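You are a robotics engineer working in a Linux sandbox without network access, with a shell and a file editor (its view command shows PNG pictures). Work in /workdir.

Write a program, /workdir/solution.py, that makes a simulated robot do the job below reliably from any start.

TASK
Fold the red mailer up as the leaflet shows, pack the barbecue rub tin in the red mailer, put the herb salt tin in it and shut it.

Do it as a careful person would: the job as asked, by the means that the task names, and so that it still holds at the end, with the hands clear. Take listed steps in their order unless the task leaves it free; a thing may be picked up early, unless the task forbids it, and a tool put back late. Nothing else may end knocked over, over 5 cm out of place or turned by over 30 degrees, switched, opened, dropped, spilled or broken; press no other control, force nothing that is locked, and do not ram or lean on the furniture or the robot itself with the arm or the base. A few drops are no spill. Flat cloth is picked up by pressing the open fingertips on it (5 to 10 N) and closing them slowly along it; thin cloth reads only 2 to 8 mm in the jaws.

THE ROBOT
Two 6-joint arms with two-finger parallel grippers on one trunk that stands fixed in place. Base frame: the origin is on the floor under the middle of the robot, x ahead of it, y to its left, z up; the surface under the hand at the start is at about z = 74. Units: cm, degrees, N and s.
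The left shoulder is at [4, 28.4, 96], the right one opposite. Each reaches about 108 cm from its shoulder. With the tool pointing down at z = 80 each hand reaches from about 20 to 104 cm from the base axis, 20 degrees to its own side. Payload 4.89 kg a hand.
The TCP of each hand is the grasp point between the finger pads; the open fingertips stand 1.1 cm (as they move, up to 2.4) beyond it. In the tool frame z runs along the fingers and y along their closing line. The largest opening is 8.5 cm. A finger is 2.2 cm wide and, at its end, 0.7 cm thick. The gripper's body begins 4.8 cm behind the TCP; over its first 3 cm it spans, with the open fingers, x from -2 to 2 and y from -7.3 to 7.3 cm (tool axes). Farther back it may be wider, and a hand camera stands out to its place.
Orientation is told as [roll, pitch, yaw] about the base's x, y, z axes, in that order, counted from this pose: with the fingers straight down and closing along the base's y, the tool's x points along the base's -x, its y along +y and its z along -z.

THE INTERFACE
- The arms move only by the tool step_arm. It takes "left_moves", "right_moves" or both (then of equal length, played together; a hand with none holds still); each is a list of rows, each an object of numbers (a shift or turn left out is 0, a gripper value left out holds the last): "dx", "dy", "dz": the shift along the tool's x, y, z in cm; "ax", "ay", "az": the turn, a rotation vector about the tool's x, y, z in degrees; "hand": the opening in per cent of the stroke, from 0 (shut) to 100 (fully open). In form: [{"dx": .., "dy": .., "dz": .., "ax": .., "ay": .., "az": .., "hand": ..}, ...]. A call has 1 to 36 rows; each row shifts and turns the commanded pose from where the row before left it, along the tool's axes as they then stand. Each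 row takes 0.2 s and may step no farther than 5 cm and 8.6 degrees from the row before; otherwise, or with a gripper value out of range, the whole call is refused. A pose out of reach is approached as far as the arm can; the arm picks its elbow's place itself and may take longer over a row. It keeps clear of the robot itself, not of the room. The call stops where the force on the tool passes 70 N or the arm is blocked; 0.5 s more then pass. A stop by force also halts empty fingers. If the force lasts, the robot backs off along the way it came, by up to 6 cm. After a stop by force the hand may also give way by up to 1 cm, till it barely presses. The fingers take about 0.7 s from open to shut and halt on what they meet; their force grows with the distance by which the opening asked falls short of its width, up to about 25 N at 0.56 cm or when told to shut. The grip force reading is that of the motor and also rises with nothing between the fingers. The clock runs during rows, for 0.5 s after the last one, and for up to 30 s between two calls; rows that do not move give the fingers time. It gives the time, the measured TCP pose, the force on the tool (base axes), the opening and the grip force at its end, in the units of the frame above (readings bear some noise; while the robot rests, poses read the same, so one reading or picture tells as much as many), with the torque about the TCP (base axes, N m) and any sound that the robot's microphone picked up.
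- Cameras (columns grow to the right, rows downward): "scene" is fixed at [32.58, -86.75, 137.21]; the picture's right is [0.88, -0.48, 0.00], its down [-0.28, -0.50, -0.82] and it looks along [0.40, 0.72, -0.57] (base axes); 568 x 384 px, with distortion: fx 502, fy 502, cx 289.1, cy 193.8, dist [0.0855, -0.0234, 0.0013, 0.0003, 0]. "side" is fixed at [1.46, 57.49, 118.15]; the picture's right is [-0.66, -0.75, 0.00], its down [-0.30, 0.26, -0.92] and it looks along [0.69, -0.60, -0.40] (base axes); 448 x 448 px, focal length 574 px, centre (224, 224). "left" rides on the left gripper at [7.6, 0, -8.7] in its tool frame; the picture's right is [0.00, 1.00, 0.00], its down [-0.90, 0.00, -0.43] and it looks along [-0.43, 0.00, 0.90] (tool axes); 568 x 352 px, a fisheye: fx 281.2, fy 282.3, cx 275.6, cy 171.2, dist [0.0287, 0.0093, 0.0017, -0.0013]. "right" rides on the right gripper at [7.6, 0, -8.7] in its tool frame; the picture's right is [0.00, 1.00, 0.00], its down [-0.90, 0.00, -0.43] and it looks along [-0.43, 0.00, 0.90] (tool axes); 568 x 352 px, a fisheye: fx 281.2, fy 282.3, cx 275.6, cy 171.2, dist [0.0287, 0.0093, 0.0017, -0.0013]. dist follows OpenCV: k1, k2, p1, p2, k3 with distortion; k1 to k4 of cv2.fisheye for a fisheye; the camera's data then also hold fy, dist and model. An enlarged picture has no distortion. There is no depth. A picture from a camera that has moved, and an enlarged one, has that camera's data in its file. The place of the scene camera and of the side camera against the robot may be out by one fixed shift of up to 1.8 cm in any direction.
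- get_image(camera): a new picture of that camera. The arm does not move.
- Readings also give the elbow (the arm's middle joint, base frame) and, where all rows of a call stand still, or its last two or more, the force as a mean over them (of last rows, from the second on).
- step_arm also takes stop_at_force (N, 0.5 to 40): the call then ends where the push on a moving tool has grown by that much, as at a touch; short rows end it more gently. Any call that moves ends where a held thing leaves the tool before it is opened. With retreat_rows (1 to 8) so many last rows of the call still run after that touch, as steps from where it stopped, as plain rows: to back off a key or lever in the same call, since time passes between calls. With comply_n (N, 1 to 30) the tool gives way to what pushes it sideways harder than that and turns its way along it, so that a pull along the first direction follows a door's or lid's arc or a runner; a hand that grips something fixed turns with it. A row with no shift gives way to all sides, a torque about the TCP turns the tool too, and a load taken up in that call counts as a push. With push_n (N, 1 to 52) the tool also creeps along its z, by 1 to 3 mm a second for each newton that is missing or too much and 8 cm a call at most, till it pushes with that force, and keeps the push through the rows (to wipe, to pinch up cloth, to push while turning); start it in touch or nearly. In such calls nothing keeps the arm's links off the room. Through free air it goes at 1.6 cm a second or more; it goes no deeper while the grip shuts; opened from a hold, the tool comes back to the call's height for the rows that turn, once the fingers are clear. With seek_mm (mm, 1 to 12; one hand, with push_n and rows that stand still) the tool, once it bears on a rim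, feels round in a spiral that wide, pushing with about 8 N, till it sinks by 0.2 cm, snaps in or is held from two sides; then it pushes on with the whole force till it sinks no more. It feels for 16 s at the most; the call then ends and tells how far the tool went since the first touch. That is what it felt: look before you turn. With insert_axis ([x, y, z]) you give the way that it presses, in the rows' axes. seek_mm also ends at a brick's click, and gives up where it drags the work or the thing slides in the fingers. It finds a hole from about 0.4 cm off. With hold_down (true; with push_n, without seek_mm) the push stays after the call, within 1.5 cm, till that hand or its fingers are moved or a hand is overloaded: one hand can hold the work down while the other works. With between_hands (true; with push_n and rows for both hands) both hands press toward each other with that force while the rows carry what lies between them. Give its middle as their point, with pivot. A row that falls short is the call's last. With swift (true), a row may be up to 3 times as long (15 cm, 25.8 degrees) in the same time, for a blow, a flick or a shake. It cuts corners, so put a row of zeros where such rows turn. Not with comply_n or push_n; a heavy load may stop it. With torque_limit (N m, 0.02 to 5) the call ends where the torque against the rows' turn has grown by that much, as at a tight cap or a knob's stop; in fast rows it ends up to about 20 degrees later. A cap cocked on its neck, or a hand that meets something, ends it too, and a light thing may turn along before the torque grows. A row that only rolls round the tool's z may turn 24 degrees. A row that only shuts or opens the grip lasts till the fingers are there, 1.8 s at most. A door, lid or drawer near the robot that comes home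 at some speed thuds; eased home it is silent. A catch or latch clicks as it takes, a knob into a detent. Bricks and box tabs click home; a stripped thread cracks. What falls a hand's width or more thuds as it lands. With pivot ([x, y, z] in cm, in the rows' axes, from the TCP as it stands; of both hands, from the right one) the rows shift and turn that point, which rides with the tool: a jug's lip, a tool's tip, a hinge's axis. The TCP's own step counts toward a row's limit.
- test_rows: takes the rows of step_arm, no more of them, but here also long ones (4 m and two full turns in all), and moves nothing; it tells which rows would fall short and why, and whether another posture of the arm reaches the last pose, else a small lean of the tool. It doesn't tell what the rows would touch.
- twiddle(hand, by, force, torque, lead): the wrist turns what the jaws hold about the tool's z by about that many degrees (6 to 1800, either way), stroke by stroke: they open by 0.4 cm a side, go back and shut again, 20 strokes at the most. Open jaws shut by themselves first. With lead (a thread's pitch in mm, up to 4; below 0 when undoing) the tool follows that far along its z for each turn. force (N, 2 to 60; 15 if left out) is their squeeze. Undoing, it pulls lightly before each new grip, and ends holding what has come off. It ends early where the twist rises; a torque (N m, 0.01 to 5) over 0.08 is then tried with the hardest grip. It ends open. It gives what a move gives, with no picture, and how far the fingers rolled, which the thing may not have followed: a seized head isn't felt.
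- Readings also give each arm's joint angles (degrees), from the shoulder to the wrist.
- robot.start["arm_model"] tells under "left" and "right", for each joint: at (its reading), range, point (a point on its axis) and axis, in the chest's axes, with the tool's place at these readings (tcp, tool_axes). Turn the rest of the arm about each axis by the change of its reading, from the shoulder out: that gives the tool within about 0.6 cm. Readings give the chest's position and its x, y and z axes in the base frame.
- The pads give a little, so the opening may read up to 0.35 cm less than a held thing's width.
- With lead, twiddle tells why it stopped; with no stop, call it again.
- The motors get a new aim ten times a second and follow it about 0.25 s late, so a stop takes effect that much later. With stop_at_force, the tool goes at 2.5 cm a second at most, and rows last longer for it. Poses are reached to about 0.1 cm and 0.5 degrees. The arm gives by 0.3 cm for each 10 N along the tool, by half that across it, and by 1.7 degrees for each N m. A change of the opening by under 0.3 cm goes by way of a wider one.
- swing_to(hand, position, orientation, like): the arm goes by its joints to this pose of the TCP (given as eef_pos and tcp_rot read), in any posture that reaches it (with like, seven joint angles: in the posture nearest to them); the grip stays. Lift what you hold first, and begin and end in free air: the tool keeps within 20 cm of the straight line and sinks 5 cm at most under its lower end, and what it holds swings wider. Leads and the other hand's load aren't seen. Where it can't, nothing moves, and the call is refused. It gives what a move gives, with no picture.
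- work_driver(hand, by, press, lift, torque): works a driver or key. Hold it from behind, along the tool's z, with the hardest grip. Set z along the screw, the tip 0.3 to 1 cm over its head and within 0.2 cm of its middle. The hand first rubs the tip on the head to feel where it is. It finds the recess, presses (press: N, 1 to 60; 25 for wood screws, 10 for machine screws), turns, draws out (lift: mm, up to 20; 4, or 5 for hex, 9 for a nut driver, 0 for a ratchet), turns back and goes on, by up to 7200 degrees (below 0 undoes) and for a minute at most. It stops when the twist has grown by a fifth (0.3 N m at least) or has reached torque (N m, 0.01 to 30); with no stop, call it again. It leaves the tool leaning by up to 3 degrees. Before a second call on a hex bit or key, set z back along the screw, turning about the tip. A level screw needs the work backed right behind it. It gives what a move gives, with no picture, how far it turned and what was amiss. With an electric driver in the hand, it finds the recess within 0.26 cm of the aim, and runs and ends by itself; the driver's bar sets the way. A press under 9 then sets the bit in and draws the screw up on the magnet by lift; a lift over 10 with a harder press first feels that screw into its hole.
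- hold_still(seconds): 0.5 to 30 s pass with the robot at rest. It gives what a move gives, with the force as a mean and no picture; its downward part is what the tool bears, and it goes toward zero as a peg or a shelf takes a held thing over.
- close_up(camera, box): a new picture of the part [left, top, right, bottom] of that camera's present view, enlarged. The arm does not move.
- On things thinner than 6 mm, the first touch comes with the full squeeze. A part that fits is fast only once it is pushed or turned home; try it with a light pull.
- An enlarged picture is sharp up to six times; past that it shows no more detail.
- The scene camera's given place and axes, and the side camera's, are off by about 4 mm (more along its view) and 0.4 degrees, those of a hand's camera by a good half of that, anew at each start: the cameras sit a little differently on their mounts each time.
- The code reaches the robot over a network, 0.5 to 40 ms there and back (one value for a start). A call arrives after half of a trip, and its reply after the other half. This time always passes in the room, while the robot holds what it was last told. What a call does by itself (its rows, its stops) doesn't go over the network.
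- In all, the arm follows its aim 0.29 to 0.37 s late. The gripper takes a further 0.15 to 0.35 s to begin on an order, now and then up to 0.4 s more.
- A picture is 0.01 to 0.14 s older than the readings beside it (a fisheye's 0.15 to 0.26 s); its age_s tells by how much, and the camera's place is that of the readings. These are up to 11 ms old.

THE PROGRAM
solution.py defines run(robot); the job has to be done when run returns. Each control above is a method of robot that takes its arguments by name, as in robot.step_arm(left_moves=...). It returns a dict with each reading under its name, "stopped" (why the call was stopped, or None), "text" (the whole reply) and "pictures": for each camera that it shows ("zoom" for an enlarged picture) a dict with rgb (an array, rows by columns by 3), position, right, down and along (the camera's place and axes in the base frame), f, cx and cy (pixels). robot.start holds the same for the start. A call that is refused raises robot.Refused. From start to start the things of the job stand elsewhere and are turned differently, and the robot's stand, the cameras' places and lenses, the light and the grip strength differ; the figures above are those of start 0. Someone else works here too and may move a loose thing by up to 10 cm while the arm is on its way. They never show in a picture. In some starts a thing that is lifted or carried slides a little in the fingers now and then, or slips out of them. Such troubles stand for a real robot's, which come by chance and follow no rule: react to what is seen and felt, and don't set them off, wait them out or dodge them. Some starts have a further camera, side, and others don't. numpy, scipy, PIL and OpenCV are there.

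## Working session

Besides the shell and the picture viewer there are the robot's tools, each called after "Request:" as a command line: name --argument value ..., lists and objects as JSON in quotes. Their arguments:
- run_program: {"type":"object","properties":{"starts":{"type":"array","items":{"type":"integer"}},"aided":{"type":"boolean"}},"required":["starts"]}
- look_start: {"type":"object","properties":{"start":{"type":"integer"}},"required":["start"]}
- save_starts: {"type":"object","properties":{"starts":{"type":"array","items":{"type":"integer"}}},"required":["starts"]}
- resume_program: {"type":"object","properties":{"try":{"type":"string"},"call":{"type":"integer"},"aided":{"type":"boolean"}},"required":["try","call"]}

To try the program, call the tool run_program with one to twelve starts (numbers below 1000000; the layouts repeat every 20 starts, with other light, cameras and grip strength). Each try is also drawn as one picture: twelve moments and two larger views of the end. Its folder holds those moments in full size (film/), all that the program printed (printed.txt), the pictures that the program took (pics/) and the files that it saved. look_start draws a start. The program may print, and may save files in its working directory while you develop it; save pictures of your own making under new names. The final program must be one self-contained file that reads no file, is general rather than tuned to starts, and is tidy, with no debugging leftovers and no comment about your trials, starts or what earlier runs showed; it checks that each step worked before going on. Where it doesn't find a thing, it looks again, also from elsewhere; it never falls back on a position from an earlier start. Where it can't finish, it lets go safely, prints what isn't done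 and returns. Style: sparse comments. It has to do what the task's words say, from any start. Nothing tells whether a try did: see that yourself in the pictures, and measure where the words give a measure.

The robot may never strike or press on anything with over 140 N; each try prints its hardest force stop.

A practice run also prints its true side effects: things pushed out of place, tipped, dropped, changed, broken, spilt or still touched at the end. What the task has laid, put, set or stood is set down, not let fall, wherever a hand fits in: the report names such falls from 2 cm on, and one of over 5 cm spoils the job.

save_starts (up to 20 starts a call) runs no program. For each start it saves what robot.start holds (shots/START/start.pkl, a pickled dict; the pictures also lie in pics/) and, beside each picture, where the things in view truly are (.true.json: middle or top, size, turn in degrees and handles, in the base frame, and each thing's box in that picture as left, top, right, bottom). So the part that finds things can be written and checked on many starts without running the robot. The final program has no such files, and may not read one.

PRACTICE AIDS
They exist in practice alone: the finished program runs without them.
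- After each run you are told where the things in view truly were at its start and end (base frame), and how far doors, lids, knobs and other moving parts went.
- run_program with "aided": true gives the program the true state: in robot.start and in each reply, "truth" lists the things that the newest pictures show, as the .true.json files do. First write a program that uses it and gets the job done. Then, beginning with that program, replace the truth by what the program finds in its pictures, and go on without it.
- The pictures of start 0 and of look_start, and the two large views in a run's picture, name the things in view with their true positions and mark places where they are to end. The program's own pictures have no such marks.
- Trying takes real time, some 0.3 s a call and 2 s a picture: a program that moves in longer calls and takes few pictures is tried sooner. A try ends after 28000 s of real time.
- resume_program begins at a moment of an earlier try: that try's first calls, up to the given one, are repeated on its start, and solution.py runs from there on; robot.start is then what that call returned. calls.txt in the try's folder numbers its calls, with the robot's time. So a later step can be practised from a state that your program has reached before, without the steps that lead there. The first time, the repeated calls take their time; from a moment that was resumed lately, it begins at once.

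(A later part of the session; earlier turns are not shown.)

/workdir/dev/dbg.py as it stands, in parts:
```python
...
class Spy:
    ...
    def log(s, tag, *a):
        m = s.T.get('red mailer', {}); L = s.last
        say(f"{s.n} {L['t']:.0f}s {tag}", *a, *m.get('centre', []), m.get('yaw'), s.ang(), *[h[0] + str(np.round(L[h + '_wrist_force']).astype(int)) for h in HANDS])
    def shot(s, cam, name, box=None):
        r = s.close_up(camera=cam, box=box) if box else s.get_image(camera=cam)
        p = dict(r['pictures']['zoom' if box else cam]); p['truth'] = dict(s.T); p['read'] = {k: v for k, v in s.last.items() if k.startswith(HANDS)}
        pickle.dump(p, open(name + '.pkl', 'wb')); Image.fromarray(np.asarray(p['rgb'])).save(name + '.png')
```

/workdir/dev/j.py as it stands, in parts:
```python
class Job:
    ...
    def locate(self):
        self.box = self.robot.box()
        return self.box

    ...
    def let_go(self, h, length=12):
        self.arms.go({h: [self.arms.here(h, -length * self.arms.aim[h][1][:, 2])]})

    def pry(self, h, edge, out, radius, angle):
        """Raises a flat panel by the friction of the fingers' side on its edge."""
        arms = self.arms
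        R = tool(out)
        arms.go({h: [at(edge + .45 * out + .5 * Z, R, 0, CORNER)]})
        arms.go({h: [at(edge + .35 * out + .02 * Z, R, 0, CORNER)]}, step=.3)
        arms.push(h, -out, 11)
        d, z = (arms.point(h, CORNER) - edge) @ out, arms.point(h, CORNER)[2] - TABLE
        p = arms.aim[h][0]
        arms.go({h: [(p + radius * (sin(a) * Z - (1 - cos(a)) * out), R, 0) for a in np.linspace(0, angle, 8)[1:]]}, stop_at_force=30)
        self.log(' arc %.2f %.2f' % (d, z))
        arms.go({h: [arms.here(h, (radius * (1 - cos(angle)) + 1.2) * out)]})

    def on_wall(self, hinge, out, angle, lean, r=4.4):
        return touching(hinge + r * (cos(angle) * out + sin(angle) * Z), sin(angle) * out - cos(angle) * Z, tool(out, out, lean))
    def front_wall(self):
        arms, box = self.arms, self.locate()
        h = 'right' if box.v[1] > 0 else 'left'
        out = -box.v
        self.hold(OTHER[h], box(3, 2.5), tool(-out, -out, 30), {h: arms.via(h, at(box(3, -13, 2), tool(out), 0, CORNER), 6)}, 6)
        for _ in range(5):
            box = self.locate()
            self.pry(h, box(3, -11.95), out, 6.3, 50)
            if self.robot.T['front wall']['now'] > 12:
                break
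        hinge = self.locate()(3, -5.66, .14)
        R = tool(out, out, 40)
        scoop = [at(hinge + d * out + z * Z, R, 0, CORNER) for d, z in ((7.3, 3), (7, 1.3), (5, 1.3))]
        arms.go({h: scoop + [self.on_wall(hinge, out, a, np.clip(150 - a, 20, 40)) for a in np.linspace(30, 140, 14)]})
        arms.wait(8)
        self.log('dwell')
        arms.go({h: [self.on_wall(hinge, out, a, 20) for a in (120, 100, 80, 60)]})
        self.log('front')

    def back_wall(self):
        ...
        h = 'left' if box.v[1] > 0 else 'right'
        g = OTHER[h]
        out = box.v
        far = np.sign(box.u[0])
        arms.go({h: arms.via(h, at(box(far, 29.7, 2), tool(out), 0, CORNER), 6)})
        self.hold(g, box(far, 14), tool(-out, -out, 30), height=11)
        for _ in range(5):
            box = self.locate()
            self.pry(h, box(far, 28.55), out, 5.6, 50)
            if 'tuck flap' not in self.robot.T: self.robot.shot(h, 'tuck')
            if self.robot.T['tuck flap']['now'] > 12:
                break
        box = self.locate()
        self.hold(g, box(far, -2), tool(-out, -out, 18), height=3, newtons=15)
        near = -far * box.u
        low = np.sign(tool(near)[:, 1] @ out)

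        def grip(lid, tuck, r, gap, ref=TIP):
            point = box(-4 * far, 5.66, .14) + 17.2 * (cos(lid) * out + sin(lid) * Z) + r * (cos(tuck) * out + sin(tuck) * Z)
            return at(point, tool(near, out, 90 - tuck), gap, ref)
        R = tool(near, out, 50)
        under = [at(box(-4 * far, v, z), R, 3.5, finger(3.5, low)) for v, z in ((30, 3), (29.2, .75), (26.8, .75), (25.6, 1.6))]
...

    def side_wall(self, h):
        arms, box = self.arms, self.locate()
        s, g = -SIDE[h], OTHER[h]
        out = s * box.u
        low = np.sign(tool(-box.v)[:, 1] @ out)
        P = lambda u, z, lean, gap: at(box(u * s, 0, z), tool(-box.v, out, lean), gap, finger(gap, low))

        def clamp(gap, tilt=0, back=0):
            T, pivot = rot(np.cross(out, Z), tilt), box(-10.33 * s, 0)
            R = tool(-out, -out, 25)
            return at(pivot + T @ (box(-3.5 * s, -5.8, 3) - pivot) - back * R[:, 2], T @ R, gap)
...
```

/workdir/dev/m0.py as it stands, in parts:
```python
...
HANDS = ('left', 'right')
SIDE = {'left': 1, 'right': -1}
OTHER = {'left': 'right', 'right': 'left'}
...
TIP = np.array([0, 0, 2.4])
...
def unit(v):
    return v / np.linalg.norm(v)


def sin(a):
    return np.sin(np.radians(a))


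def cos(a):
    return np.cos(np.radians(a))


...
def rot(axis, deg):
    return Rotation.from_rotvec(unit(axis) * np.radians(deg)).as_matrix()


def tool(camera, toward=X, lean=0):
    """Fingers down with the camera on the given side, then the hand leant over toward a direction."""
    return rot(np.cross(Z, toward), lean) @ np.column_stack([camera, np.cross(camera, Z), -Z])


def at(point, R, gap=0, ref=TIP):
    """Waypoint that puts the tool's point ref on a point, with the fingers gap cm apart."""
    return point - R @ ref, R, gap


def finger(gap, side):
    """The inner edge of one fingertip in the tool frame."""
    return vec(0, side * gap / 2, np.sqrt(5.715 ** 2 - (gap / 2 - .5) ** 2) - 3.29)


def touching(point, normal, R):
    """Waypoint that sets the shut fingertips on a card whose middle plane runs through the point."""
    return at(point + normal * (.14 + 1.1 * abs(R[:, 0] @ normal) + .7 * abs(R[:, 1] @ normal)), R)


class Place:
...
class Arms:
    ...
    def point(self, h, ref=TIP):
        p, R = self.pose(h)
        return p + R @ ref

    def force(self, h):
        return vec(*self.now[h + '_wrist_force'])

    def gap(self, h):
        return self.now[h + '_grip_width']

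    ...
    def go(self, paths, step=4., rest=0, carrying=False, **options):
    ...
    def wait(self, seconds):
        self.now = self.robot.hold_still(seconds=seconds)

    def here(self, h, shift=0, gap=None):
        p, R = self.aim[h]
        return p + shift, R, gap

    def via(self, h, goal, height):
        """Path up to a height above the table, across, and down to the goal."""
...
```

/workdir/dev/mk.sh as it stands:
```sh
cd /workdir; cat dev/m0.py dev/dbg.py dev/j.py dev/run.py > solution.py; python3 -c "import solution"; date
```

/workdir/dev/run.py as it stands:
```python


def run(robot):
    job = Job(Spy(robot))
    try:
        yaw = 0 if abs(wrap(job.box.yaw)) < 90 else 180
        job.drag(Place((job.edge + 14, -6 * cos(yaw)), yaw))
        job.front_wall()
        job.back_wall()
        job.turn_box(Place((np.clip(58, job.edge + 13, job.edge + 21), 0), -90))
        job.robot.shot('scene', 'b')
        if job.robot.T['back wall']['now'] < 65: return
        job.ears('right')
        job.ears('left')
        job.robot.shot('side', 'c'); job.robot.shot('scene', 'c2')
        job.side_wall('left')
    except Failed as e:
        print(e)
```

View /workdir/pics/g.png

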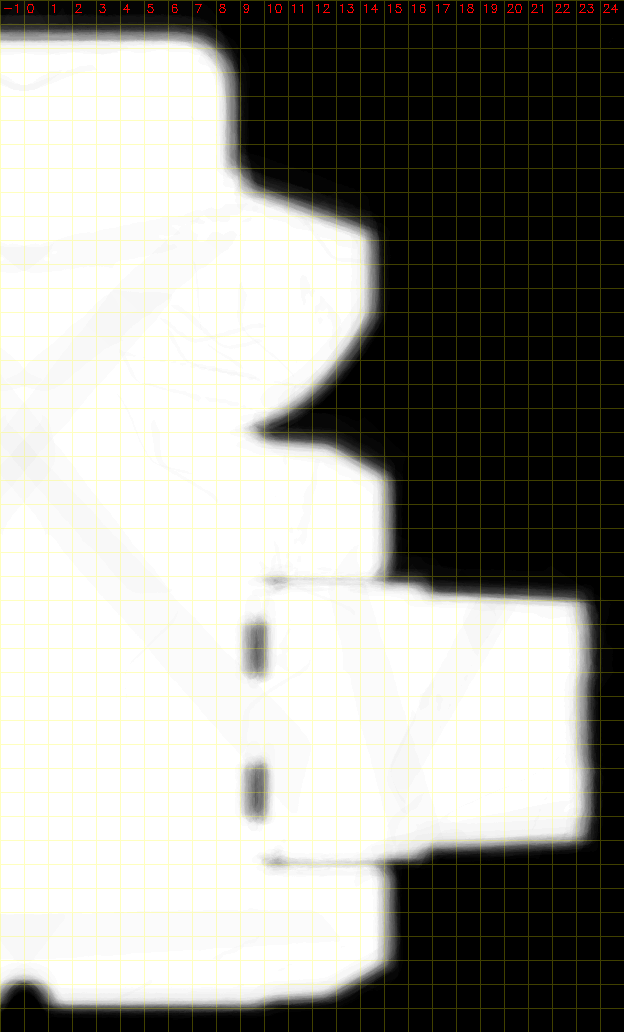

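```bash
cd /workdir
python3 - <<'E'
s=open('dev/j.py').read()
s=s.replace("height=3, newtons=15","height=5, newtons=15")
s=s.replace("""        self.log(' arc %.2f %.2f' % (d, z))
""","""        self.log(' arc %.2f %.2f' % (d, z))
        raised = arms.force(h) @ unit(out + .5 * Z) > 4
""").replace("""+ 1.2) * out)]})
""","""+ 1.2) * out)]})
        return raised
""")
s=s.replace("""            self.pry(h, box(3, -11.95), out, 6.3, 50)
            if self.robot.T['front wall']['now'] > 12:
""","""            if self.pry(h, box(3, -11.95), out, 6.3, 50):
""")
s=s.replace("""            self.pry(h, box(far, 28.55), out, 5.6, 50)
            if 'tuck flap' not in self.robot.T: self.robot.shot(h, 'tuck')
            if self.robot.T['tuck flap']['now'] > 12:
""","""            if self.pry(h, box(far, 28.55), out, 5.6, 50):
""")
s=s[:s.index("    def side_wall")]
s+='''    def clamp(self, g, gap, tilt=0, back=0):
        box = self.box
        own = -SIDE[g] * box.u
        T, pivot = rot(np.cross(Z, own), tilt), box.c + 10.33 * own
        R = tool(own, own, 25)
        return at(pivot + T @ (box(0, -5.8, 3) + 3.5 * own - pivot) - back * R[:, 2], T @ R, gap)

    def grab(self, g, others=None):
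        arms = self.arms
        arms.go({g: arms.via(g, self.clamp(g, 4, 0, 5), 11) + [self.clamp(g, 4)], **(others or {})})
        arms.go({g: [self.clamp(g, 0)]}, rest=3)
        self.log('clamp', arms.gap(g))

    def release(self, g):
        self.arms.go({g: [self.clamp(g, 3)]}, rest=2)
        self.let_go(g, 10)

    def side_wall(self, h):
        arms, box = self.arms, self.locate()
        s, g = -SIDE[h], OTHER[h]
        out = s * box.u
        low = np.sign(tool(-box.v)[:, 1] @ out)
        P = lambda u, z, lean, gap: at(box(u * s, 0, z), tool(-box.v, out, lean), gap, finger(gap, low))
        self.grab(g, {h: arms.via(h, P(25.5, .75, 45, 0), 11)})
        arms.go({g: [self.clamp(g, 0, 3), self.clamp(g, 0, 6)]})
        arms.go({h: [P(21.5, .75, 45, 0), P(21, 2.5, 45, 0)]}, step=2)
        arms.go({g: [self.clamp(g, 0, 3), self.clamp(g, 0, 0)]})
        self.log('under')
        arms.go({h: [P(u, z, 45, 0) for u, z in ((18.5, 6), (15, 8.3), (11, 9), (8.3, 8.8))]}, step=2)
        self.log('raise')
        arms.go({h: [P(12.5, 5.5, 50, 5.5)]}, rest=2)
        arms.go({h: [P(10.6, 4.3, a, 5.5) for a in (50, 41, 33, 25, 16, 8, 0)]}, step=1)
        self.log('s2')
        R = tool(-box.v)
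        arms.go({h: [at(box(8.8 * s, 0, 3.8), R, 5.5), at(box(9 * s, 0, 3.6), R, 3.5)]}, rest=2)
        self.log('s3')
        arms.go({h: [at(box(9.2 * s, 0, 2.4), R, 3.5)]}, step=1)
        self.log('s4')
        arms.go({h: [at(box(10 * s, 0, 2.4), R, 3.5), at(box(10 * s, 0, 2.4), R, 0)]}, rest=4)
        self.log('s5', arms.gap(h))
        for z in (1.8, 1.2, .7):
            arms.go({h: [at(box(10 * s, 0, z), R, 0)]}, step=.3, stop_at_force=35)
            self.log('down', arms.gap(h))
        self.robot.shot('side' if s < 0 else 'scene', 's5' + h)
        arms.go({h: [at(box(10 * s, 0, .8), R, 3)]}, rest=2)
        arms.go({h: [at(box(10 * s, 0, 11), R, 3)]})
        self.log('rolled')
        self.release(g)

    def pack(self, h, name):
        arms, box = self.arms, self.locate()
        g = OTHER[h]
        t = self.robot.T[name]
        tin = Place(t['centre'], t['yaw'])
        R = tool(tin.u * -np.sign(tin.u[0]))
        arms.go({h: arms.via(h, at(tin(0, 0, .1), R, 8), 14), g: arms.via(g, at(box(-22 * SIDE[g], -2, 16), tool(-box.v), 8), 14)})
        arms.go({h: [at(tin(0, 0, .1), R, 0)]}, rest=3)
        self.log('tin', arms.gap(h))
        R = tool(-box.v)
        arms.go({h: arms.via(h, at(box(-3.4 * SIDE[h], .2, 1.2), R, 0), 12)}, step=3, carrying=True)
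        arms.wait(1)
        self.log('over', arms.gap(h), arms.force(h))
        arms.go({h: [at(box(-3.4 * SIDE[h], .2, .1), R, 0)]}, step=.3, stop_at_force=4, carrying=True)
        self.log('down', arms.point(h)[2])
        arms.go({h: [arms.here(h, gap=6.2)]}, rest=2)
        arms.go({h: [arms.here(h, 12 * Z)]})
        self.log('packed', self.robot.T[name]['centre'], self.robot.T[name]['yaw'])

    def slope(self, e):
        return cos(e) * self.box.v + sin(e) * Z

    def on_lid(self, u, e, r, t=0, q=0):
        return self.box(u, 5.66, 6.42) + r * self.slope(e) + q * self.slope(e + t)

    def lid_angle(self):
        return self.robot.T['lid']['now'] + self.robot.T['back wall']['now']

    def wing(self, h):
        arms, box = self.arms, self.locate()
        s, g = -SIDE[h], OTHER[h]
        out, e0 = s * box.u, self.lid_angle()

        def grip(a, gap, e, back=0):
            tilt = rot(np.cross(Z, box.v), 90 - e)
            along = cos(a) * out - sin(a) * box.v
            R = tilt @ tool(along, along, 22)
            return at(self.on_lid(9.19 * s, e, 6.7) + 3.6 * tilt @ along - back * R[:, 2], R, gap)
        self.grab(g, {h: arms.via(h, grip(0, 5, e0, 6), 22)})
        arms.go({h: [grip(0, 5, e0), grip(0, 0, e0)]}, rest=3)
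        self.log('wing0', arms.gap(h))
        e = lambda a: np.interp(a, (0, 60), (e0, 80))
        for a, b in ((0, 80), (80, 130), (130, 155)):
            arms.go({h: [grip(t, 0, e(t)) for t in np.linspace(a, b, int((b - a) / 7.5) + 2)[1:]]})
            self.log('wing1')
        self.robot.shot('side' if s < 0 else 'scene', 'w' + h)
        arms.wait(7)
        arms.go({h: [grip(t, 0, 80) for t in np.linspace(155, 94, 9)[1:]]})
        arms.go({h: [grip(94, 3, 80)]}, rest=2)
        self.let_go(h, 8)
        self.release(g)
        self.log('wing')

    def tuck(self, h):
        arms, box = self.arms, self.locate()
        out, e0, t0 = -SIDE[h] * box.u, self.lid_angle(), self.robot.T['tuck flap']['now']
        g = OTHER[h]
        grip = lambda e, t, gap, q=3: at(self.on_lid(0, e, 10.97, t, q), tool(out, box.v, 90 - e - t), gap)
        arms.go({g: arms.via(g, at(box(-24 * SIDE[g], 0, 16), tool(-box.v), 0), 22), h: arms.via(h, grip(e0, t0, 6, 8), 28)})
        arms.go({h: [grip(e0, t0, 6), grip(e0, t0, 0)]}, rest=3)
        self.log('tuck0', arms.gap(h))
        arms.go({h: [grip(e0 + k * (70 - e0), t0 + k * (108 - t0), 0) for k in np.linspace(0, 1, 16)[1:]]})
        self.log('tuck1')
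        self.robot.shot('side', 'tuck')
        arms.wait(4)
        arms.go({h: [grip(70 + 45 * k, 108 - 48 * k, 0) for k in np.linspace(0, 1, 8)[1:]]})
        self.log('tuck2')
        arms.go({h: [grip(115 - 18 * k, 60, 0) for k in np.linspace(0, 1, 4)[1:]]})
        arms.go({h: [grip(97, 60, 3)]}, rest=2)
        arms.go({h: [grip(97, 60, 3, 9)]})
        self.log('tuck')

    def shut(self, h):
        arms, box = self.arms, self.locate()
        g = OTHER[h]
        out, e0, t0 = -SIDE[h] * box.u, self.lid_angle(), self.robot.T['tuck flap']['now']

        def push(e, t, off=0):
            R = tool(out, box.v, 90 - np.clip(e + t - 110, 65, 130))
            normal = self.slope(e + t - 90)
            corner = TIP - .7 * np.sign(R[:, 1] @ box.v) * -Y
            return at(self.on_lid(0, e, 10.97, t, 2.7) + (.14 + off) * normal, R, 0, corner)
        arms.go({h: arms.via(h, push(e0, t0, 3), 26)})
        arms.go({h: [push(e0 + k * (136 - e0), t0 + k * (76 - t0)) for k in np.linspace(0, 1, 9)]})
        self.log('half')
        self.robot.shot('side', 'half')
        R = rot(box.u, -10) @ tool(-out, -out, 25)
        arms.go({g: arms.via(g, at(box(-2 * SIDE[g], 8.5, 3), R, 0), 16) + [at(box(-2 * SIDE[g], 6.65, 3), R, 0)]})
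        self.log('stop')
        for path in (((138, 86), (140, 98), (141, 109)), ((145, 109), (150, 109)), ((155, 108), (160, 106))):
            arms.go({h: [push(*p) for p in path]}, step=.7)
            self.log('in')
        self.robot.shot('side', 'in')
        arms.go({h: [push(160, 106, 2.5)]}, step=1)
        self.log('free')
        R = tool(out, -box.v, 15)
        arms.go({h: [arms.here(h, 6 * Z), touching(self.on_lid(0, 150, 9), self.slope(60), R)]})
        arms.go({h: [touching(self.on_lid(0, e, 9), self.slope(e - 90), R) for e in (160, 165, 170, 175, 181)]}, step=.7, stop_at_force=20)
        self.log('home')
        arms.wait(8)
        self.log('home')
        arms.go({k: [arms.here(k, 12 * Z + 2 * box.v * (k == g))] for k in HANDS})
        self.log('shut')
        arms.wait(5)
        self.log('shut')
        self.robot.shot('side', 'end')
'''
open('dev/j.py','w').write(s)
open('dev/run.py','w').write('''

def run(robot):
    spy = Spy(robot)
    spy.shot('scene', 'a'); spy.shot('side', 'a2')
    job = Job(spy)
    job.side_wall('left')
    job.side_wall('right')
    if min(spy.T[k + ' outer wall']['now'] for k in HANDS) < 80: return
    job.pack('left', 'barbecue rub tin')
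    job.pack('right', 'herb salt tin')
    job.wing('left')
    job.wing('right')
    job.tuck('right')
    job.shut('right')
''')
E
sh dev/mk.sh; sed -n 90,94p runs/022_start5/calls.txt
```

```text
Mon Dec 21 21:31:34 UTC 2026
90 222.7 s step_arm
91 224.4 s step_arm
92 225.5 s step_arm
93 225.5 s get_image
94 225.6 s get_image
```

Request:
resume_program --try "022_start5" --call 92 --aided true

```text
start 5: the program ran to its end; ended at 289 s after 41 calls; force stops 0; side effects: none; picture: runs/023_start5/film.png
truly, at the start (base frame, cm): red mailer middle [71.4, 11.7, 74.1], turned 177.0 degrees; barbecue rub tin middle [66.3, 34.4, 74.9], turned -145.0 degrees; red mailer inside top [71.4, 11.3, 74.3], turned 177.0 degrees; herb salt tin middle [78.6, -31.4, 74.9], turned -69.0 degrees; red mailer tuck flap middle [70.0, -14.0, 74.1], turned to -0.0 degrees (shut 90.0, open 0.0); red mailer right front ear middle [59.4, 21.0, 74.1], turned to -0.0 degrees (shut 90.0, open 0.0); red mailer right lid wing middle [58.9, -5.1, 74.1], turned to 0.0 degrees (shut 90.0, open 0.0); red mailer lid middle [70.4, -5.7, 74.1], turned to -0.0 degrees (shut 90.0, open 0.0); red mailer front wall middle [71.9, 20.5, 74.1], turned to 0.0 degrees (shut 90.0, open 0.0); red mailer right outer wall middle [57.9, 12.5, 74.1], turned to -0.0 degrees (shut 90.0, open 0.0); red mailer right wall top middle [54.4, 12.6, 74.1], turned to 0.0 degrees (shut 90.0, open 0.0); red mailer right inner wall middle [51.0, 12.8, 74.1], turned to 0.0 degrees (shut 90.0, open 0.0); red mailer left lid wing middle [81.9, -6.4, 74.1], turned to 0.0 degrees (shut 90.0, open 0.0); red mailer back wall middle [70.9, 2.9, 74.1], turned to -0.0 degrees (shut 90.0, open 0.0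); red mailer right back ear middle [58.4, 3.7, 74.1], turned to 0.0 degrees (shut 90.0, open 0.0); red mailer left front ear middle [84.4, 19.7, 74.1], turned to -0.0 degrees (shut 90.0, open 0.0)
truly, at the end (base frame, cm): red mailer middle [57.6, -0.1, 74.1], turned -90.0 degrees; barbecue rub tin middle [66.3, 34.4, 74.9], turned -145.0 degrees; red mailer inside top [58.0, -0.1, 74.3], turned -90.0 degrees; herb salt tin middle [78.6, -31.4, 74.9], turned -69.0 degrees; red mailer right inner wall middle [57.6, -11.7, 81.2], turned to 70.1 degrees (shut 90.0, open 0.0); red mailer right wall top middle [57.6, -14.4, 79.4], turned to 30.9 degrees (shut 90.0, open 0.0); red mailer left inner wall middle [57.7, 11.6, 81.1], turned to 70.7 degrees (shut 90.0, open 0.0); red mailer right back ear middle [61.5, -10.2, 77.6], turned to 87.0 degrees (shut 90.0, open 0.0); red mailer right front ear middle [54.0, -10.1, 77.5], turned to 89.7 degrees (shut 90.0, open 0.0); red mailer right outer wall middle [57.6, -12.4, 76.6], turned to 51.1 degrees (shut 90.0, open 0.0); red mailer left front ear middle [54.1, 9.9, 77.5], turned to 89.7 degrees (shut 90.0, open 0.0); red mailer right lid wing middle [68.4, -11.7, 84.4], turned to 0.8 degrees (shut 90.0, open 0.0); red mailer left wall top middle [57.7, 14.3, 79.4], turned to 30.8 degrees (shut 90.0, open 0.0); red mailer left outer wall middle [57.7, 12.3, 76.6], turned to 50.8 degrees (shut 90.0, open 0.0); red mailer front wall middle [51.5, 0.0, 77.2], turned to 81.8 degrees (shut 90.0, open 0.0); red mailer left back ear middle [61.6, 10.0, 77.6], turned to 87.0 degrees (shut 90.0, open 0.0)
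truly, parts that move: red mailer tuck flap turns from 90 (shut) to 0 (open) degrees: -0 at the start, -27.4 to 50.9 on the way, 0.8 at the end; red mailer right front ear turns from 90 (shut) to 0 (open) degrees: -0 at the start, -6.6 to 152 on the way, 89.7 at the end; red mailer right lid wing turns from 90 (shut) to 0 (open) degrees: 0 at the start, 0 to 1 on the way, 0.8 at the end; red mailer lid turns from 90 (shut) to 0 (open) degrees: -0 at the start, -58 to 45.5 on the way, -29.5 at the end; red mailer front wall turns from 90 (shut) to 0 (open) degrees: 0 at the start, 0 to 138.1 on the way, 81.8 at the end; red mailer right outer wall turns from 90 (shut) to 0 (open) degrees: -0 at the start, -0.1 to 90.5 on the way, 51.1 at the end; red mailer right wall top turns from 90 (shut) to 0 (open) degrees: 0 at the start, 0 to 54.1 on the way, 30.9 at the end; red mailer right inner wall turns from 90 (shut) to 0 (open) degrees: 0 at the start, 0 to 120.5 on the way, 70.1 at the end
```

```bash
cd /workdir; sed 's/ lbe=[-0-9]*//; s/ rbe=[-0-9]*//; s/ lfe=[-0-9]*//; s/ rfe=[-0-9]*//' runs/023_start5/log.txt | cut -c1-170
```

```text
4 230s clamp 0.26 57.7 0.0 74.2 -90.0 bw=76 fw=89 l=-29 l[ 1 -1  0] r[0 0 0]
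7 233s under 57.8 -0.1 74.3 -90.0 bw=76 fw=90 liw=7 low=15 lwt=8 l=-29 l[-1  1 -1] r[ 0 -1  0]
8 236s raise 57.8 -0.2 74.2 -91.0 bw=75 fw=90 liw=12 low=90 lwt=28 l=-29 l[0 3 1] r[-1 -3  0]
10 240s s2 57.8 -0.1 74.2 -90.0 bw=75 fw=90 liw=67 low=90 lwt=53 l=-29 l[0 1 2] r[ 0  0 -2]
11 243s s3 57.8 0.1 74.2 -90.0 bw=75 fw=89 liw=93 low=88 lwt=49 l=-29 l[-1 -4  1] r[1 3 0]
12 244s s4 57.8 0.1 74.2 -90.0 bw=75 fw=90 liw=102 low=89 lwt=46 l=-29 l[ 0 -5 10] r[ 1  4 -3]
13 246s s5 2.28 57.8 0.4 74.2 -89.0 bw=76 fw=89 liw=116 low=90 lwt=45 l=-29 l[ -2 -11   6] r[ 3 14 -2]
14 247s down 1.73 57.8 0.4 74.2 -89.0 bw=77 fw=89 liw=119 low=90 lwt=49 l=-29 l[-4 -5 15] r[ 3 10 -3]
15 248s down 1.01 57.8 0.2 74.2 -89.0 bw=77 fw=89 liw=123 low=90 lwt=55 l=-29 l[-4  2 27] r[ 2  6 -3]
16 250s down 0.96 57.8 0.2 74.2 -89.0 bw=78 fw=89 liw=123 low=90 lwt=56 l=-29 l[-4  2 30] r[ 2  7 -4]
19 254s rolled 57.8 0.0 74.3 -90.0 bw=78 fw=90 liw=71 low=52 lwt=31 l=-29 l[0 1 0] r[1 0 0]
23 262s clamp 0.27 57.6 0.0 74.1 -90.0 bw=76 fw=90 liw=71 low=51 lwt=31 l=-30 l[0 0 3] r[ 0 -1  0]
26 265s under 57.7 0.1 74.2 -90.0 bw=75 fw=90 liw=71 low=51 lwt=31 l=-30 riw=8 row=16 rwt=9 l[1 1 0] r[1 0 0]
27 268s raise 57.7 0.2 74.2 -89.0 bw=75 fw=90 liw=71 low=51 lwt=31 l=-30 riw=12 row=90 rwt=29 l[0 3 0] r[ 0 -4  1]
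29 272s s2 57.7 0.1 74.1 -90.0 bw=74 fw=90 liw=71 low=51 lwt=31 l=-30 riw=66 row=90 rwt=51 l[0 0 1] r[1 0 2]
  ! 30 stopped in row 4 (right hand): the held thing left the tool; the commanded pose is now the measured one
31 275s s3 57.7 -0.1 74.2 -90.0 bw=74 fw=90 liw=71 low=51 lwt=31 l=-30 riw=94 row=88 rwt=45 l[ 1 -3  0] r[-1  2  2]
32 276s s4 57.7 -0.1 74.1 -90.0 bw=74 fw=90 liw=71 low=51 lwt=31 l=-30 riw=103 row=89 rwt=42 l[ 1 -2  0] r[-2  5 11]
33 279s s5 2.78 57.7 -0.6 74.1 -91.0 bw=75 fw=89 liw=71 low=51 lwt=31 l=-30 riw=114 row=90 rwt=40 l[  3 -14  -2] r[-2 12  7]
34 280s down 2.42 57.7 -0.5 74.1 -91.0 bw=75 fw=89 liw=71 low=51 lwt=31 l=-30 riw=116 row=90 rwt=43 l[  3 -13  -1] r[-7  6 22]
35 281s down 1.85 57.7 -0.5 74.1 -91.0 bw=76 fw=89 liw=71 low=51 lwt=31 l=-30 riw=118 row=90 rwt=48 l[  3 -11  -1] r[-8  1 29]
36 282s down 1.28 57.7 -0.3 74.1 -91.0 bw=77 fw=89 liw=71 low=51 lwt=31 l=-30 riw=120 row=90 rwt=54 l[ 3 -9 -3] r[-6 -4 32]
39 286s rolled 57.6 -0.1 74.2 -90.0 bw=78 fw=90 liw=71 low=51 lwt=31 l=-30 riw=70 row=51 rwt=31 l[-1  0  0] r[ 0 -1  0]
```

```bash
cd /workdir && python3 - <<'E'
s=open('dev/j.py').read()
s=s.replace('''    def side_wall(self, h):
        arms, box = self.arms, self.locate()
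''','''    def by_ear(self, g, gap, tilt=0, back=0, upright=0):
        box = self.box
        own = -SIDE[g] * box.u
        T, pivot = rot(np.cross(Z, own), tilt), box.c + 10.33 * own
        U, hinge = rot(box.u, upright), box(0, 5.66, .14)
        R = tool(-box.v, -box.v, 8)
        point = hinge + U @ (box(0, 3.3, 3.2) + 10 * own - hinge)
        return at(pivot + T @ (point - pivot) - back * R[:, 2], T @ U @ R, gap)

    def side_wall(self, h, first):
        arms, box = self.arms, self.locate()
''')
s=s.replace('''        self.grab(g, {h: arms.via(h, P(25.5, .75, 45, 0), 11)})
        arms.go({g: [self.clamp(g, 0, 3), self.clamp(g, 0, 6)]})
        arms.go({h: [P(21.5, .75, 45, 0), P(21, 2.5, 45, 0)]}, step=2)
        arms.go({g: [self.clamp(g, 0, 3), self.clamp(g, 0, 0)]})
''','''        if first:
            arms.go({g: arms.via(g, self.by_ear(g, 3, 0, 5), 11) + [self.by_ear(g, 3)], h: arms.via(h, P(25.5, .75, 45, 0), 11)})
            arms.go({g: [self.by_ear(g, 0)]}, rest=3)
            self.log('ear', arms.gap(g))
            held = lambda tilt: self.by_ear(g, 0, tilt, 0, 13)
            arms.go({g: [held(0)]})
            self.log('upright')
        else:
            self.grab(g, {h: arms.via(h, P(25.5, .75, 45, 0), 11)})
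            held = lambda tilt: self.clamp(g, 0, tilt)
        arms.go({g: [held(3), held(6)]})
        self.log('tilt')
        arms.go({h: [P(21.5, .75, 45, 0), P(21, 2.5, 45, 0)]}, step=2)
        arms.go({g: [held(3), held(0)]})
''')
s=s.replace('''        self.arms.go({g: [self.clamp(g, 3)]}, rest=2)
''','''        self.arms.go({g: [self.arms.here(g, gap=3)]}, rest=2)
''')
open('dev/j.py','w').write(s)
r=open('dev/run.py').read()
r=r.replace("side_wall('left')","side_wall('left', True)").replace("    job.side_wall('right')","    if spy.T['left outer wall']['now'] < 80: return\n    job.side_wall('right', False)")
open('dev/run.py','w').write(r)
E
sh dev/mk.sh
```

```text
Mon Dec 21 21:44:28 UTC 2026
```

Request:
resume_program --try "022_start5" --call 92 --aided true

```text
start 5: the program ran to its end; ended at 290 s after 41 calls; force stops 0; side effects: none; picture: runs/024_start5/film.png
truly, at the start (base frame, cm): red mailer middle [71.4, 11.7, 74.1], turned 177.0 degrees; barbecue rub tin middle [66.3, 34.4, 74.9], turned -145.0 degrees; red mailer inside top [71.4, 11.3, 74.3], turned 177.0 degrees; herb salt tin middle [78.6, -31.4, 74.9], turned -69.0 degrees; red mailer tuck flap middle [70.0, -14.0, 74.1], turned to -0.0 degrees (shut 90.0, open 0.0); red mailer right front ear middle [59.4, 21.0, 74.1], turned to -0.0 degrees (shut 90.0, open 0.0); red mailer right lid wing middle [58.9, -5.1, 74.1], turned to 0.0 degrees (shut 90.0, open 0.0); red mailer lid middle [70.4, -5.7, 74.1], turned to -0.0 degrees (shut 90.0, open 0.0); red mailer front wall middle [71.9, 20.5, 74.1], turned to 0.0 degrees (shut 90.0, open 0.0); red mailer right outer wall middle [57.9, 12.5, 74.1], turned to -0.0 degrees (shut 90.0, open 0.0); red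 mailer right wall top middle [54.4, 12.6, 74.1], turned to 0.0 degrees (shut 90.0, open 0.0); red mailer right inner wall middle [51.0, 12.8, 74.1], turned to 0.0 degrees (shut 90.0, open 0.0); red mailer left lid wing middle [81.9, -6.4, 74.1], turned to 0.0 degrees (shut 90.0, open 0.0); red mailer back wall middle [70.9, 2.9, 74.1], turned to -0.0 degrees (shut 90.0, open 0.0); red mailer right back ear middle [58.4, 3.7, 74.1], turned to 0.0 degrees (shut 90.0, open 0.0); red mailer left front ear middle [84.4, 19.7, 74.1], turned to -0.0 degrees (shut 90.0, open 0.0)
truly, at the end (base frame, cm): red mailer middle [57.8, 0.3, 74.1], turned -91.0 degrees; barbecue rub tin middle [66.3, 34.4, 74.9], turned -145.0 degrees; red mailer inside top [58.2, 0.3, 74.3], turned -91.0 degrees; herb salt tin middle [78.6, -31.4, 74.9], turned -69.0 degrees; red mailer right wall top middle [57.7, -9.7, 80.5], turned to 82.7 degrees (shut 90.0, open 0.0); red mailer right lid wing middle [66.6, -11.4, 85.1], turned to 0.8 degrees (shut 90.0, open 0.0); red mailer right inner wall middle [57.7, -9.4, 77.4], turned to 96.6 degrees (shut 90.0, open 0.0); red mailer left inner wall middle [58.0, 11.7, 81.0], turned to 63.3 degrees (shut 90.0, open 0.0); red mailer right outer wall middle [57.7, -10.1, 77.3], turned to 89.6 degrees (shut 90.0, open 0.0); red mailer right back ear middle [61.0, -9.8, 77.3], turned to 89.5 degrees (shut 90.0, open 0.0); red mailer right front ear middle [54.5, -9.7, 77.2], turned to 89.5 degrees (shut 90.0, open 0.0); red mailer left front ear middle [54.8, 10.4, 77.2], turned to 88.7 degrees (shut 90.0, open 0.0); red mailer left wall top middle [58.1, 14.5, 79.4], turned to 41.5 degrees (shut 90.0, open 0.0); red mailer left outer wall middle [58.1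, 12.6, 76.6], turned to 51.5 degrees (shut 90.0, open 0.0); red mailer lid middle [66.8, 0.1, 85.1], turned to -29.2 degrees (shut 90.0, open 0.0); red mailer front wall middle [52.2, 0.4, 77.3], turned to 89.6 degrees (shut 90.0, open 0.0)
truly, parts that move: red mailer tuck flap turns from 90 (shut) to 0 (open) degrees: -0 at the start, -0 to -0 on the way, -0 at the end; red mailer right front ear turns from 90 (shut) to 0 (open) degrees: -0 at the start, -0 to 90.1 on the way, 89.5 at the end; red mailer right lid wing turns from 90 (shut) to 0 (open) degrees: 0 at the start, 0 to 0.9 on the way, 0.8 at the end; red mailer lid turns from 90 (shut) to 0 (open) degrees: -0 at the start, -29.2 to -0 on the way, -29.2 at the end; red mailer front wall turns from 90 (shut) to 0 (open) degrees: 0 at the start, 0 to 89.9 on the way, 89.6 at the end; red mailer right outer wall turns from 90 (shut) to 0 (open) degrees: -0 at the start, -0.1 to 90.4 on the way, 89.6 at the end; red mailer right wall top turns from 90 (shut) to 0 (open) degrees: 0 at the start, 0 to 99.1 on the way, 82.7 at the end; red mailer right inner wall turns from 90 (shut) to 0 (open) degrees: 0 at the start, 0 to 110.5 on the way, 96.6 at the end
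```

```bash
cd /workdir; cat > dev/lg.sh <<'E'
sed 's/ lbe=[-0-9]*//; s/ rbe=[-0-9]*//; s/ lfe=[-0-9]*//; s/ rfe=[-0-9]*//' $1/log.txt | cut -c1-190
E
sh dev/lg.sh runs/024_start5
```

```text
4 231s ear 0.26 58.0 0.2 74.2 -91.0 bw=77 fw=82 l=-29 l[ 1 -1  0] r[0 0 0]
5 232s upright 58.1 0.2 74.2 -91.0 bw=90 fw=82 l=-29 l[0 0 1] r[0 0 0]
6 233s tilt 58.2 0.2 75.3 -92.0 bw=90 fw=82 l=-29 row=4 l[-1  0  0] r[0 0 0]
8 236s under 58.0 0.3 74.5 -91.0 bw=91 fw=82 liw=7 low=15 lwt=8 l=-29 l[ 1  0 -1] r[ 0 -1  1]
9 239s raise 57.9 -0.1 74.2 -90.0 bw=90 fw=82 liw=12 low=90 lwt=30 l=-29 l[0 4 2] r[ 0 -3  0]
11 243s s2 57.5 -0.1 74.2 -88.0 bw=90 fw=82 liw=49 low=90 lwt=70 l=-29 l[0 0 3] r[0 0 0]
12 245s s3 57.7 0.1 74.2 -89.0 bw=90 fw=82 liw=70 low=88 lwt=71 l=-29 l[ 1 -1  1] r[-1  2  0]
13 246s s4 57.7 0.0 74.2 -89.0 bw=90 fw=82 liw=73 low=88 lwt=80 l=-29 l[ 0 -1  2] r[-1  1  1]
14 248s s5 0.88 57.8 0.1 74.2 -90.0 bw=90 fw=82 liw=110 low=90 lwt=70 l=-29 l[0 0 0] r[0 0 1]
15 250s down 0.88 57.8 0.1 74.2 -90.0 bw=90 fw=82 liw=110 low=90 lwt=70 l=-29 l[ 3  2 10] r[-1  0  0]
16 251s down 0.88 57.8 0.1 74.2 -90.0 bw=90 fw=82 liw=110 low=90 lwt=70 l=-29 l[-3  2 26] r[ 0 -1  0]
17 252s down 0.88 57.8 0.1 74.2 -90.0 bw=90 fw=82 liw=108 low=90 lwt=72 l=-29 l[-3  1 31] r[0 1 0]
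20 255s rolled 57.9 0.1 74.2 -90.0 bw=90 fw=82 liw=108 low=90 lwt=71 l=-29 l[0 0 0] r[ 1  0 -1]
24 264s clamp 0.34 57.6 0.1 74.2 -90.0 bw=87 fw=90 liw=80 low=80 lwt=44 l=-29 l[0 0 1] r[-1  0 -1]
25 265s tilt 57.7 0.2 75.3 -90.0 bw=87 fw=90 liw=80 low=80 lwt=44 l=-29 l[ 0 -1  0] r[0 0 0]
27 267s under 57.7 0.2 74.3 -90.0 bw=87 fw=90 liw=80 low=80 lwt=44 l=-29 riw=8 row=16 rwt=8 l[0 2 0] r[ 0  1 -1]
28 270s raise 57.7 0.3 74.2 -89.0 bw=87 fw=90 liw=81 low=80 lwt=43 l=-29 riw=12 row=90 rwt=30 l[ 0  3 -1] r[ 0 -4  1]
30 275s s2 57.7 0.2 74.2 -89.0 bw=87 fw=90 liw=81 low=80 lwt=43 l=-29 riw=16 row=90 rwt=99 l[0 0 0] r[0 1 2]
31 276s s3 57.6 0.0 74.2 -90.0 bw=87 fw=90 liw=81 low=80 lwt=43 l=-29 riw=37 row=90 rwt=99 l[ 1 -3  0] r[0 2 0]
32 277s s4 57.6 0.1 74.2 -90.0 bw=87 fw=90 liw=81 low=80 lwt=43 l=-29 riw=51 row=90 rwt=99 l[-1 -1 -1] r[0 1 2]
33 280s s5 0.9 57.7 0.1 74.2 -90.0 bw=87 fw=90 liw=81 low=80 lwt=43 l=-29 riw=110 row=90 rwt=70 l[ 2 -6 -4] r[-4 -3 18]
34 281s down 0.9 57.6 0.1 74.2 -90.0 bw=87 fw=90 liw=81 low=80 lwt=43 l=-29 riw=110 row=90 rwt=70 l[ 1 -1 -2] r[-2  0 20]
  * 35  0.0, 0.0007], [0.0, 1.0, 0.0], [-0.0007, 0.0, 1.0]] heard: click, click
35 282s down 0.96 57.6 0.1 74.2 -90.0 bw=87 fw=90 liw=81 low=80 lwt=43 l=-29 riw=99 row=90 rwt=81 l[ 2 -2 -2] r[-8 -2 30]
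36 283s down 0.96 57.6 0.1 74.2 -90.0 bw=87 fw=90 liw=81 low=80 lwt=43 l=-29 riw=98 row=90 rwt=82 l[ 1 -2 -1] r[-4  0 30]
39 287s rolled 57.6 0.2 74.2 -90.0 bw=87 fw=90 liw=81 low=80 lwt=43 l=-29 riw=97 row=90 rwt=83 l[ 0 -1  0] r[-1  0  0]
```

```bash
cd /workdir && python3 - <<'E'
s=open('dev/j.py').read()
a=s.index("        arms.go({h: [at(box(10 * s, 0, 2.4), R, 3.5), at("); b=s.index("        self.log('rolled')")
s=s[:a]+'''        W = lambda z, gap, lean=0, v=0: at(box(10 * s, v, z), tool(-box.v, -box.v, lean), gap)
        arms.go({h: [W(2.4, 3.5), W(2.4, 2)]}, rest=3)
        self.log('g2', arms.gap(h))
        arms.go({h: [W(2.4, 1.1)]}, rest=3)
        self.log('g1.1', arms.gap(h))
        if first:
            arms.go({h: [W(1.5, 1.1)]}, step=.3)
            self.log('down', arms.gap(h))
            arms.go({h: [W(1.5, .75)]}, rest=3)
            self.log('g.75', arms.gap(h))
            arms.go({h: [W(.7, .75)]}, step=.3)
            self.log('down', arms.gap(h))
            arms.go({h: [W(2.4, 1.2)]}, step=.5)
        arms.go({h: [W(3.2, 1.2, 35, 2.5)]})
        self.log('lean', arms.gap(h))
        for z in (2.6, 2, 1.4):
            done = arms.go({h: [W(z, 1.2, 35, 2.5)]}, step=.3, stop_at_force=15)
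            self.log('press', arms.gap(h), arms.point(h)[2])
            if not done: break
        self.robot.shot('side' if s < 0 else 'scene', 's5' + h)
        arms.go({h: [arms.here(h, gap=3)]}, rest=2)
        arms.go({h: [W(11, 3, 20)]})
'''+s[b:]
open('dev/j.py','w').write(s)
E
sh dev/mk.sh
```

```text
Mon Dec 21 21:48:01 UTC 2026
```

Request:
resume_program --try "022_start5" --call 92 --aided true

```text
start 5: the program ran to its end; ended at 267 s after 28 calls; force stops 0; side effects: none; picture: runs/025_start5/film.png
truly, at the start (base frame, cm): red mailer middle [71.4, 11.7, 74.1], turned 177.0 degrees; barbecue rub tin middle [66.3, 34.4, 74.9], turned -145.0 degrees; red mailer inside top [71.4, 11.3, 74.3], turned 177.0 degrees; herb salt tin middle [78.6, -31.4, 74.9], turned -69.0 degrees; red mailer tuck flap middle [70.0, -14.0, 74.1], turned to -0.0 degrees (shut 90.0, open 0.0); red mailer right front ear middle [59.4, 21.0, 74.1], turned to -0.0 degrees (shut 90.0, open 0.0); red mailer right lid wing middle [58.9, -5.1, 74.1], turned to 0.0 degrees (shut 90.0, open 0.0); red mailer lid middle [70.4, -5.7, 74.1], turned to -0.0 degrees (shut 90.0, open 0.0); red mailer front wall middle [71.9, 20.5, 74.1], turned to 0.0 degrees (shut 90.0, open 0.0); red mailer right outer wall middle [57.9, 12.5, 74.1], turned to -0.0 degrees (shut 90.0, open 0.0); red mailer right wall top middle [54.4, 12.6, 74.1], turned to 0.0 degrees (shut 90.0, open 0.0); red mailer right inner wall middle [51.0, 12.8, 74.1], turned to 0.0 degrees (shut 90.0, open 0.0); red mailer left lid wing middle [81.9, -6.4, 74.1], turned to 0.0 degrees (shut 90.0, open 0.0); red mailer back wall middle [70.9, 2.9, 74.1], turned to -0.0 degrees (shut 90.0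, open 0.0); red mailer right back ear middle [58.4, 3.7, 74.1], turned to 0.0 degrees (shut 90.0, open 0.0); red mailer left front ear middle [84.4, 19.7, 74.1], turned to -0.0 degrees (shut 90.0, open 0.0)
truly, at the end (base frame, cm): red mailer middle [58.2, 0.2, 74.1], turned -92.0 degrees; barbecue rub tin middle [66.3, 34.4, 74.9], turned -145.0 degrees; red mailer inside top [58.6, 0.2, 74.3], turned -92.0 degrees; herb salt tin middle [78.6, -31.4, 74.9], turned -69.0 degrees; red mailer left inner wall middle [58.5, 11.5, 80.9], turned to 64.8 degrees (shut 90.0, open 0.0); red mailer left wall top middle [58.6, 14.4, 79.5], turned to 42.9 degrees (shut 90.0, open 0.0); red mailer left front ear middle [54.9, 10.4, 77.5], turned to 88.6 degrees (shut 90.0, open 0.0); red mailer right front ear middle [54.3, -9.7, 77.5], turned to 89.6 degrees (shut 90.0, open 0.0); red mailer left back ear middle [62.3, 10.1, 77.6], turned to 89.4 degrees (shut 90.0, open 0.0); red mailer left outer wall middle [58.6, 12.5, 76.6], turned to 51.7 degrees (shut 90.0, open 0.0); red mailer right back ear middle [61.7, -9.9, 77.6], turned to 88.2 degrees (shut 90.0, open 0.0); red mailer left lid wing middle [69.1, 11.5, 84.5], turned to 0.4 degrees (shut 90.0, open 0.0); red mailer right lid wing middle [68.4, -11.6, 84.5], turned to 0.8 degrees (shut 90.0, open 0.0); red mailer right outer wall middle [57.8, -13.3, 74.2], turned to 0.7 degrees (shut 90.0, open 0.0); red mailer front wall middle [52.1, 0.4, 77.2], turned to 81.7 degrees (shut 90.0, open 0.0); red mailer right wall top middle [57.7, -16.7, 74.2], turned to 0.9 degrees (shut 90.0, open 0.0)
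truly, parts that move: red mailer tuck flap turns from 90 (shut) to 0 (open) degrees: -0 at the start, -0 to -0 on the way, -0 at the end; red mailer right front ear turns from 90 (shut) to 0 (open) degrees: -0 at the start, -0 to 89.8 on the way, 89.6 at the end; red mailer right lid wing turns from 90 (shut) to 0 (open) degrees: 0 at the start, 0 to 0.9 on the way, 0.8 at the end; red mailer lid turns from 90 (shut) to 0 (open) degrees: -0 at the start, -28.9 to -0 on the way, -28.9 at the end; red mailer front wall turns from 90 (shut) to 0 (open) degrees: 0 at the start, 0 to 81.7 on the way, 81.7 at the end; red mailer right outer wall turns from 90 (shut) to 0 (open) degrees: -0 at the start, -0.1 to 4.7 on the way, 0.7 at the end; red mailer right wall top turns from 90 (shut) to 0 (open) degrees: 0 at the start, 0 to 0.9 on the way, 0.9 at the end; red mailer right inner wall turns from 90 (shut) to 0 (open) degrees: 0 at the start, 0 to 0.5 on the way, 0.5 at the end
```

```bash
cd /workdir; sh dev/lg.sh runs/025_start5
```

```text
4 231s ear 0.26 58.0 0.1 74.2 -90.0 bw=78 fw=82 l=-29 l[ 1 -1  0] r[0 0 0]
5 232s upright 58.0 0.2 74.2 -91.0 bw=90 fw=82 l=-29 l[0 0 1] r[1 0 0]
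6 233s tilt 58.2 0.1 75.3 -91.0 bw=91 fw=82 l=-29 row=5 l[-1  0  0] r[0 0 0]
8 236s under 58.1 0.2 74.4 -91.0 bw=91 fw=82 liw=7 low=15 lwt=8 l=-29 l[-1  1 -1] r[-1  1  0]
9 239s raise 58.0 -0.1 74.2 -89.0 bw=91 fw=82 liw=12 low=90 lwt=29 l=-29 l[0 4 1] r[ 1 -3  0]
11 243s s2 57.6 -0.2 74.2 -87.0 bw=91 fw=82 liw=50 low=90 lwt=69 l=-29 l[ 0 -1  0] r[0 1 0]
12 245s s3 57.8 0.0 74.2 -89.0 bw=90 fw=82 liw=72 low=87 lwt=69 l=-29 l[ 0 -2  0] r[-1  2  0]
13 246s s4 57.9 0.0 74.2 -89.0 bw=91 fw=82 liw=74 low=88 lwt=79 l=-29 l[-2  0  1] r[0 1 0]
14 248s g2 2.05 58.0 0.2 74.3 -90.0 bw=90 fw=82 liw=91 low=89 lwt=78 l=-29 l[ 1 -4  0] r[-2  3  0]
15 250s g1.1 1.31 57.9 0.2 74.2 -90.0 bw=90 fw=82 liw=104 low=90 lwt=71 l=-29 l[ 1 -3  0] r[-1  4  1]
16 251s down 1.31 57.9 0.2 74.2 -90.0 bw=90 fw=82 liw=104 low=90 lwt=71 l=-29 l[-2 -4  9] r[-2  4  0]
17 252s g.75 0.91 57.9 0.1 74.2 -90.0 bw=90 fw=82 liw=110 low=90 lwt=70 l=-29 l[1 0 7] r[0 1 0]
18 254s down 0.91 57.9 0.1 74.2 -90.0 bw=91 fw=82 liw=109 low=90 lwt=71 l=-29 l[ 0 -2  8] r[0 1 0]
20 257s lean 1.39 58.9 0.4 74.2 -95.0 bw=90 fw=82 liw=111 low=90 lwt=65 l=-29 l[-1  2 -1] r[ 2 -2  0]
21 258s press 1.39 76.81885523099378 58.9 0.4 74.2 -95.0 bw=91 fw=82 liw=109 low=90 lwt=67 l=-29 l[0 4 4] r[ 1 -4  0]
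22 259s press 1.39 76.25644067817994 58.9 0.3 74.2 -95.0 bw=91 fw=82 liw=110 low=90 lwt=68 l=-29 l[0 5 6] r[ 0 -4 -1]
23 261s press 1.32 75.56164748985309 58.8 0.2 74.2 -94.0 bw=91 fw=82 liw=110 low=90 lwt=69 l=-29 l[-1  4  6] r[ 2 -4 -1]
26 264s rolled 58.2 0.2 74.2 -92.0 bw=90 fw=82 liw=65 low=52 lwt=43 l=-29 l[0 0 1] r[0 0 1]
```

```bash
cd /workdir && python3 - <<'E'
s=open('dev/j.py').read()
a=s.index("        W = lambda z, gap, lean=0"); b=s.index("        self.log('rolled')")
s=s[:a]+'''        W = lambda z, gap: at(box(10 * s, 0, z), R, gap)
        arms.go({h: [W(2.4, 3.5), W(2.4, 0)]}, rest=4)
        self.log('pinch', arms.gap(h))
        arms.go({h: [W(1.2, 0)]}, step=.3)
        self.log('down', arms.gap(h))
        arms.go({h: [W(1.6, 3)]}, rest=2)
        arms.go({h: [W(7.6, 3), W(7.6, 0)]}, rest=1)
        self.log('above')
        arms.go({h: [W(6.1, 0)]}, step=.4, stop_at_force=15)
        self.log('press', arms.point(h)[2])
        arms.go({h: [W(11, 0)]})
'''+s[b:]
open('dev/j.py','w').write(s)
E
sh dev/mk.sh
```

```text
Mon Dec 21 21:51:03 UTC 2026
```

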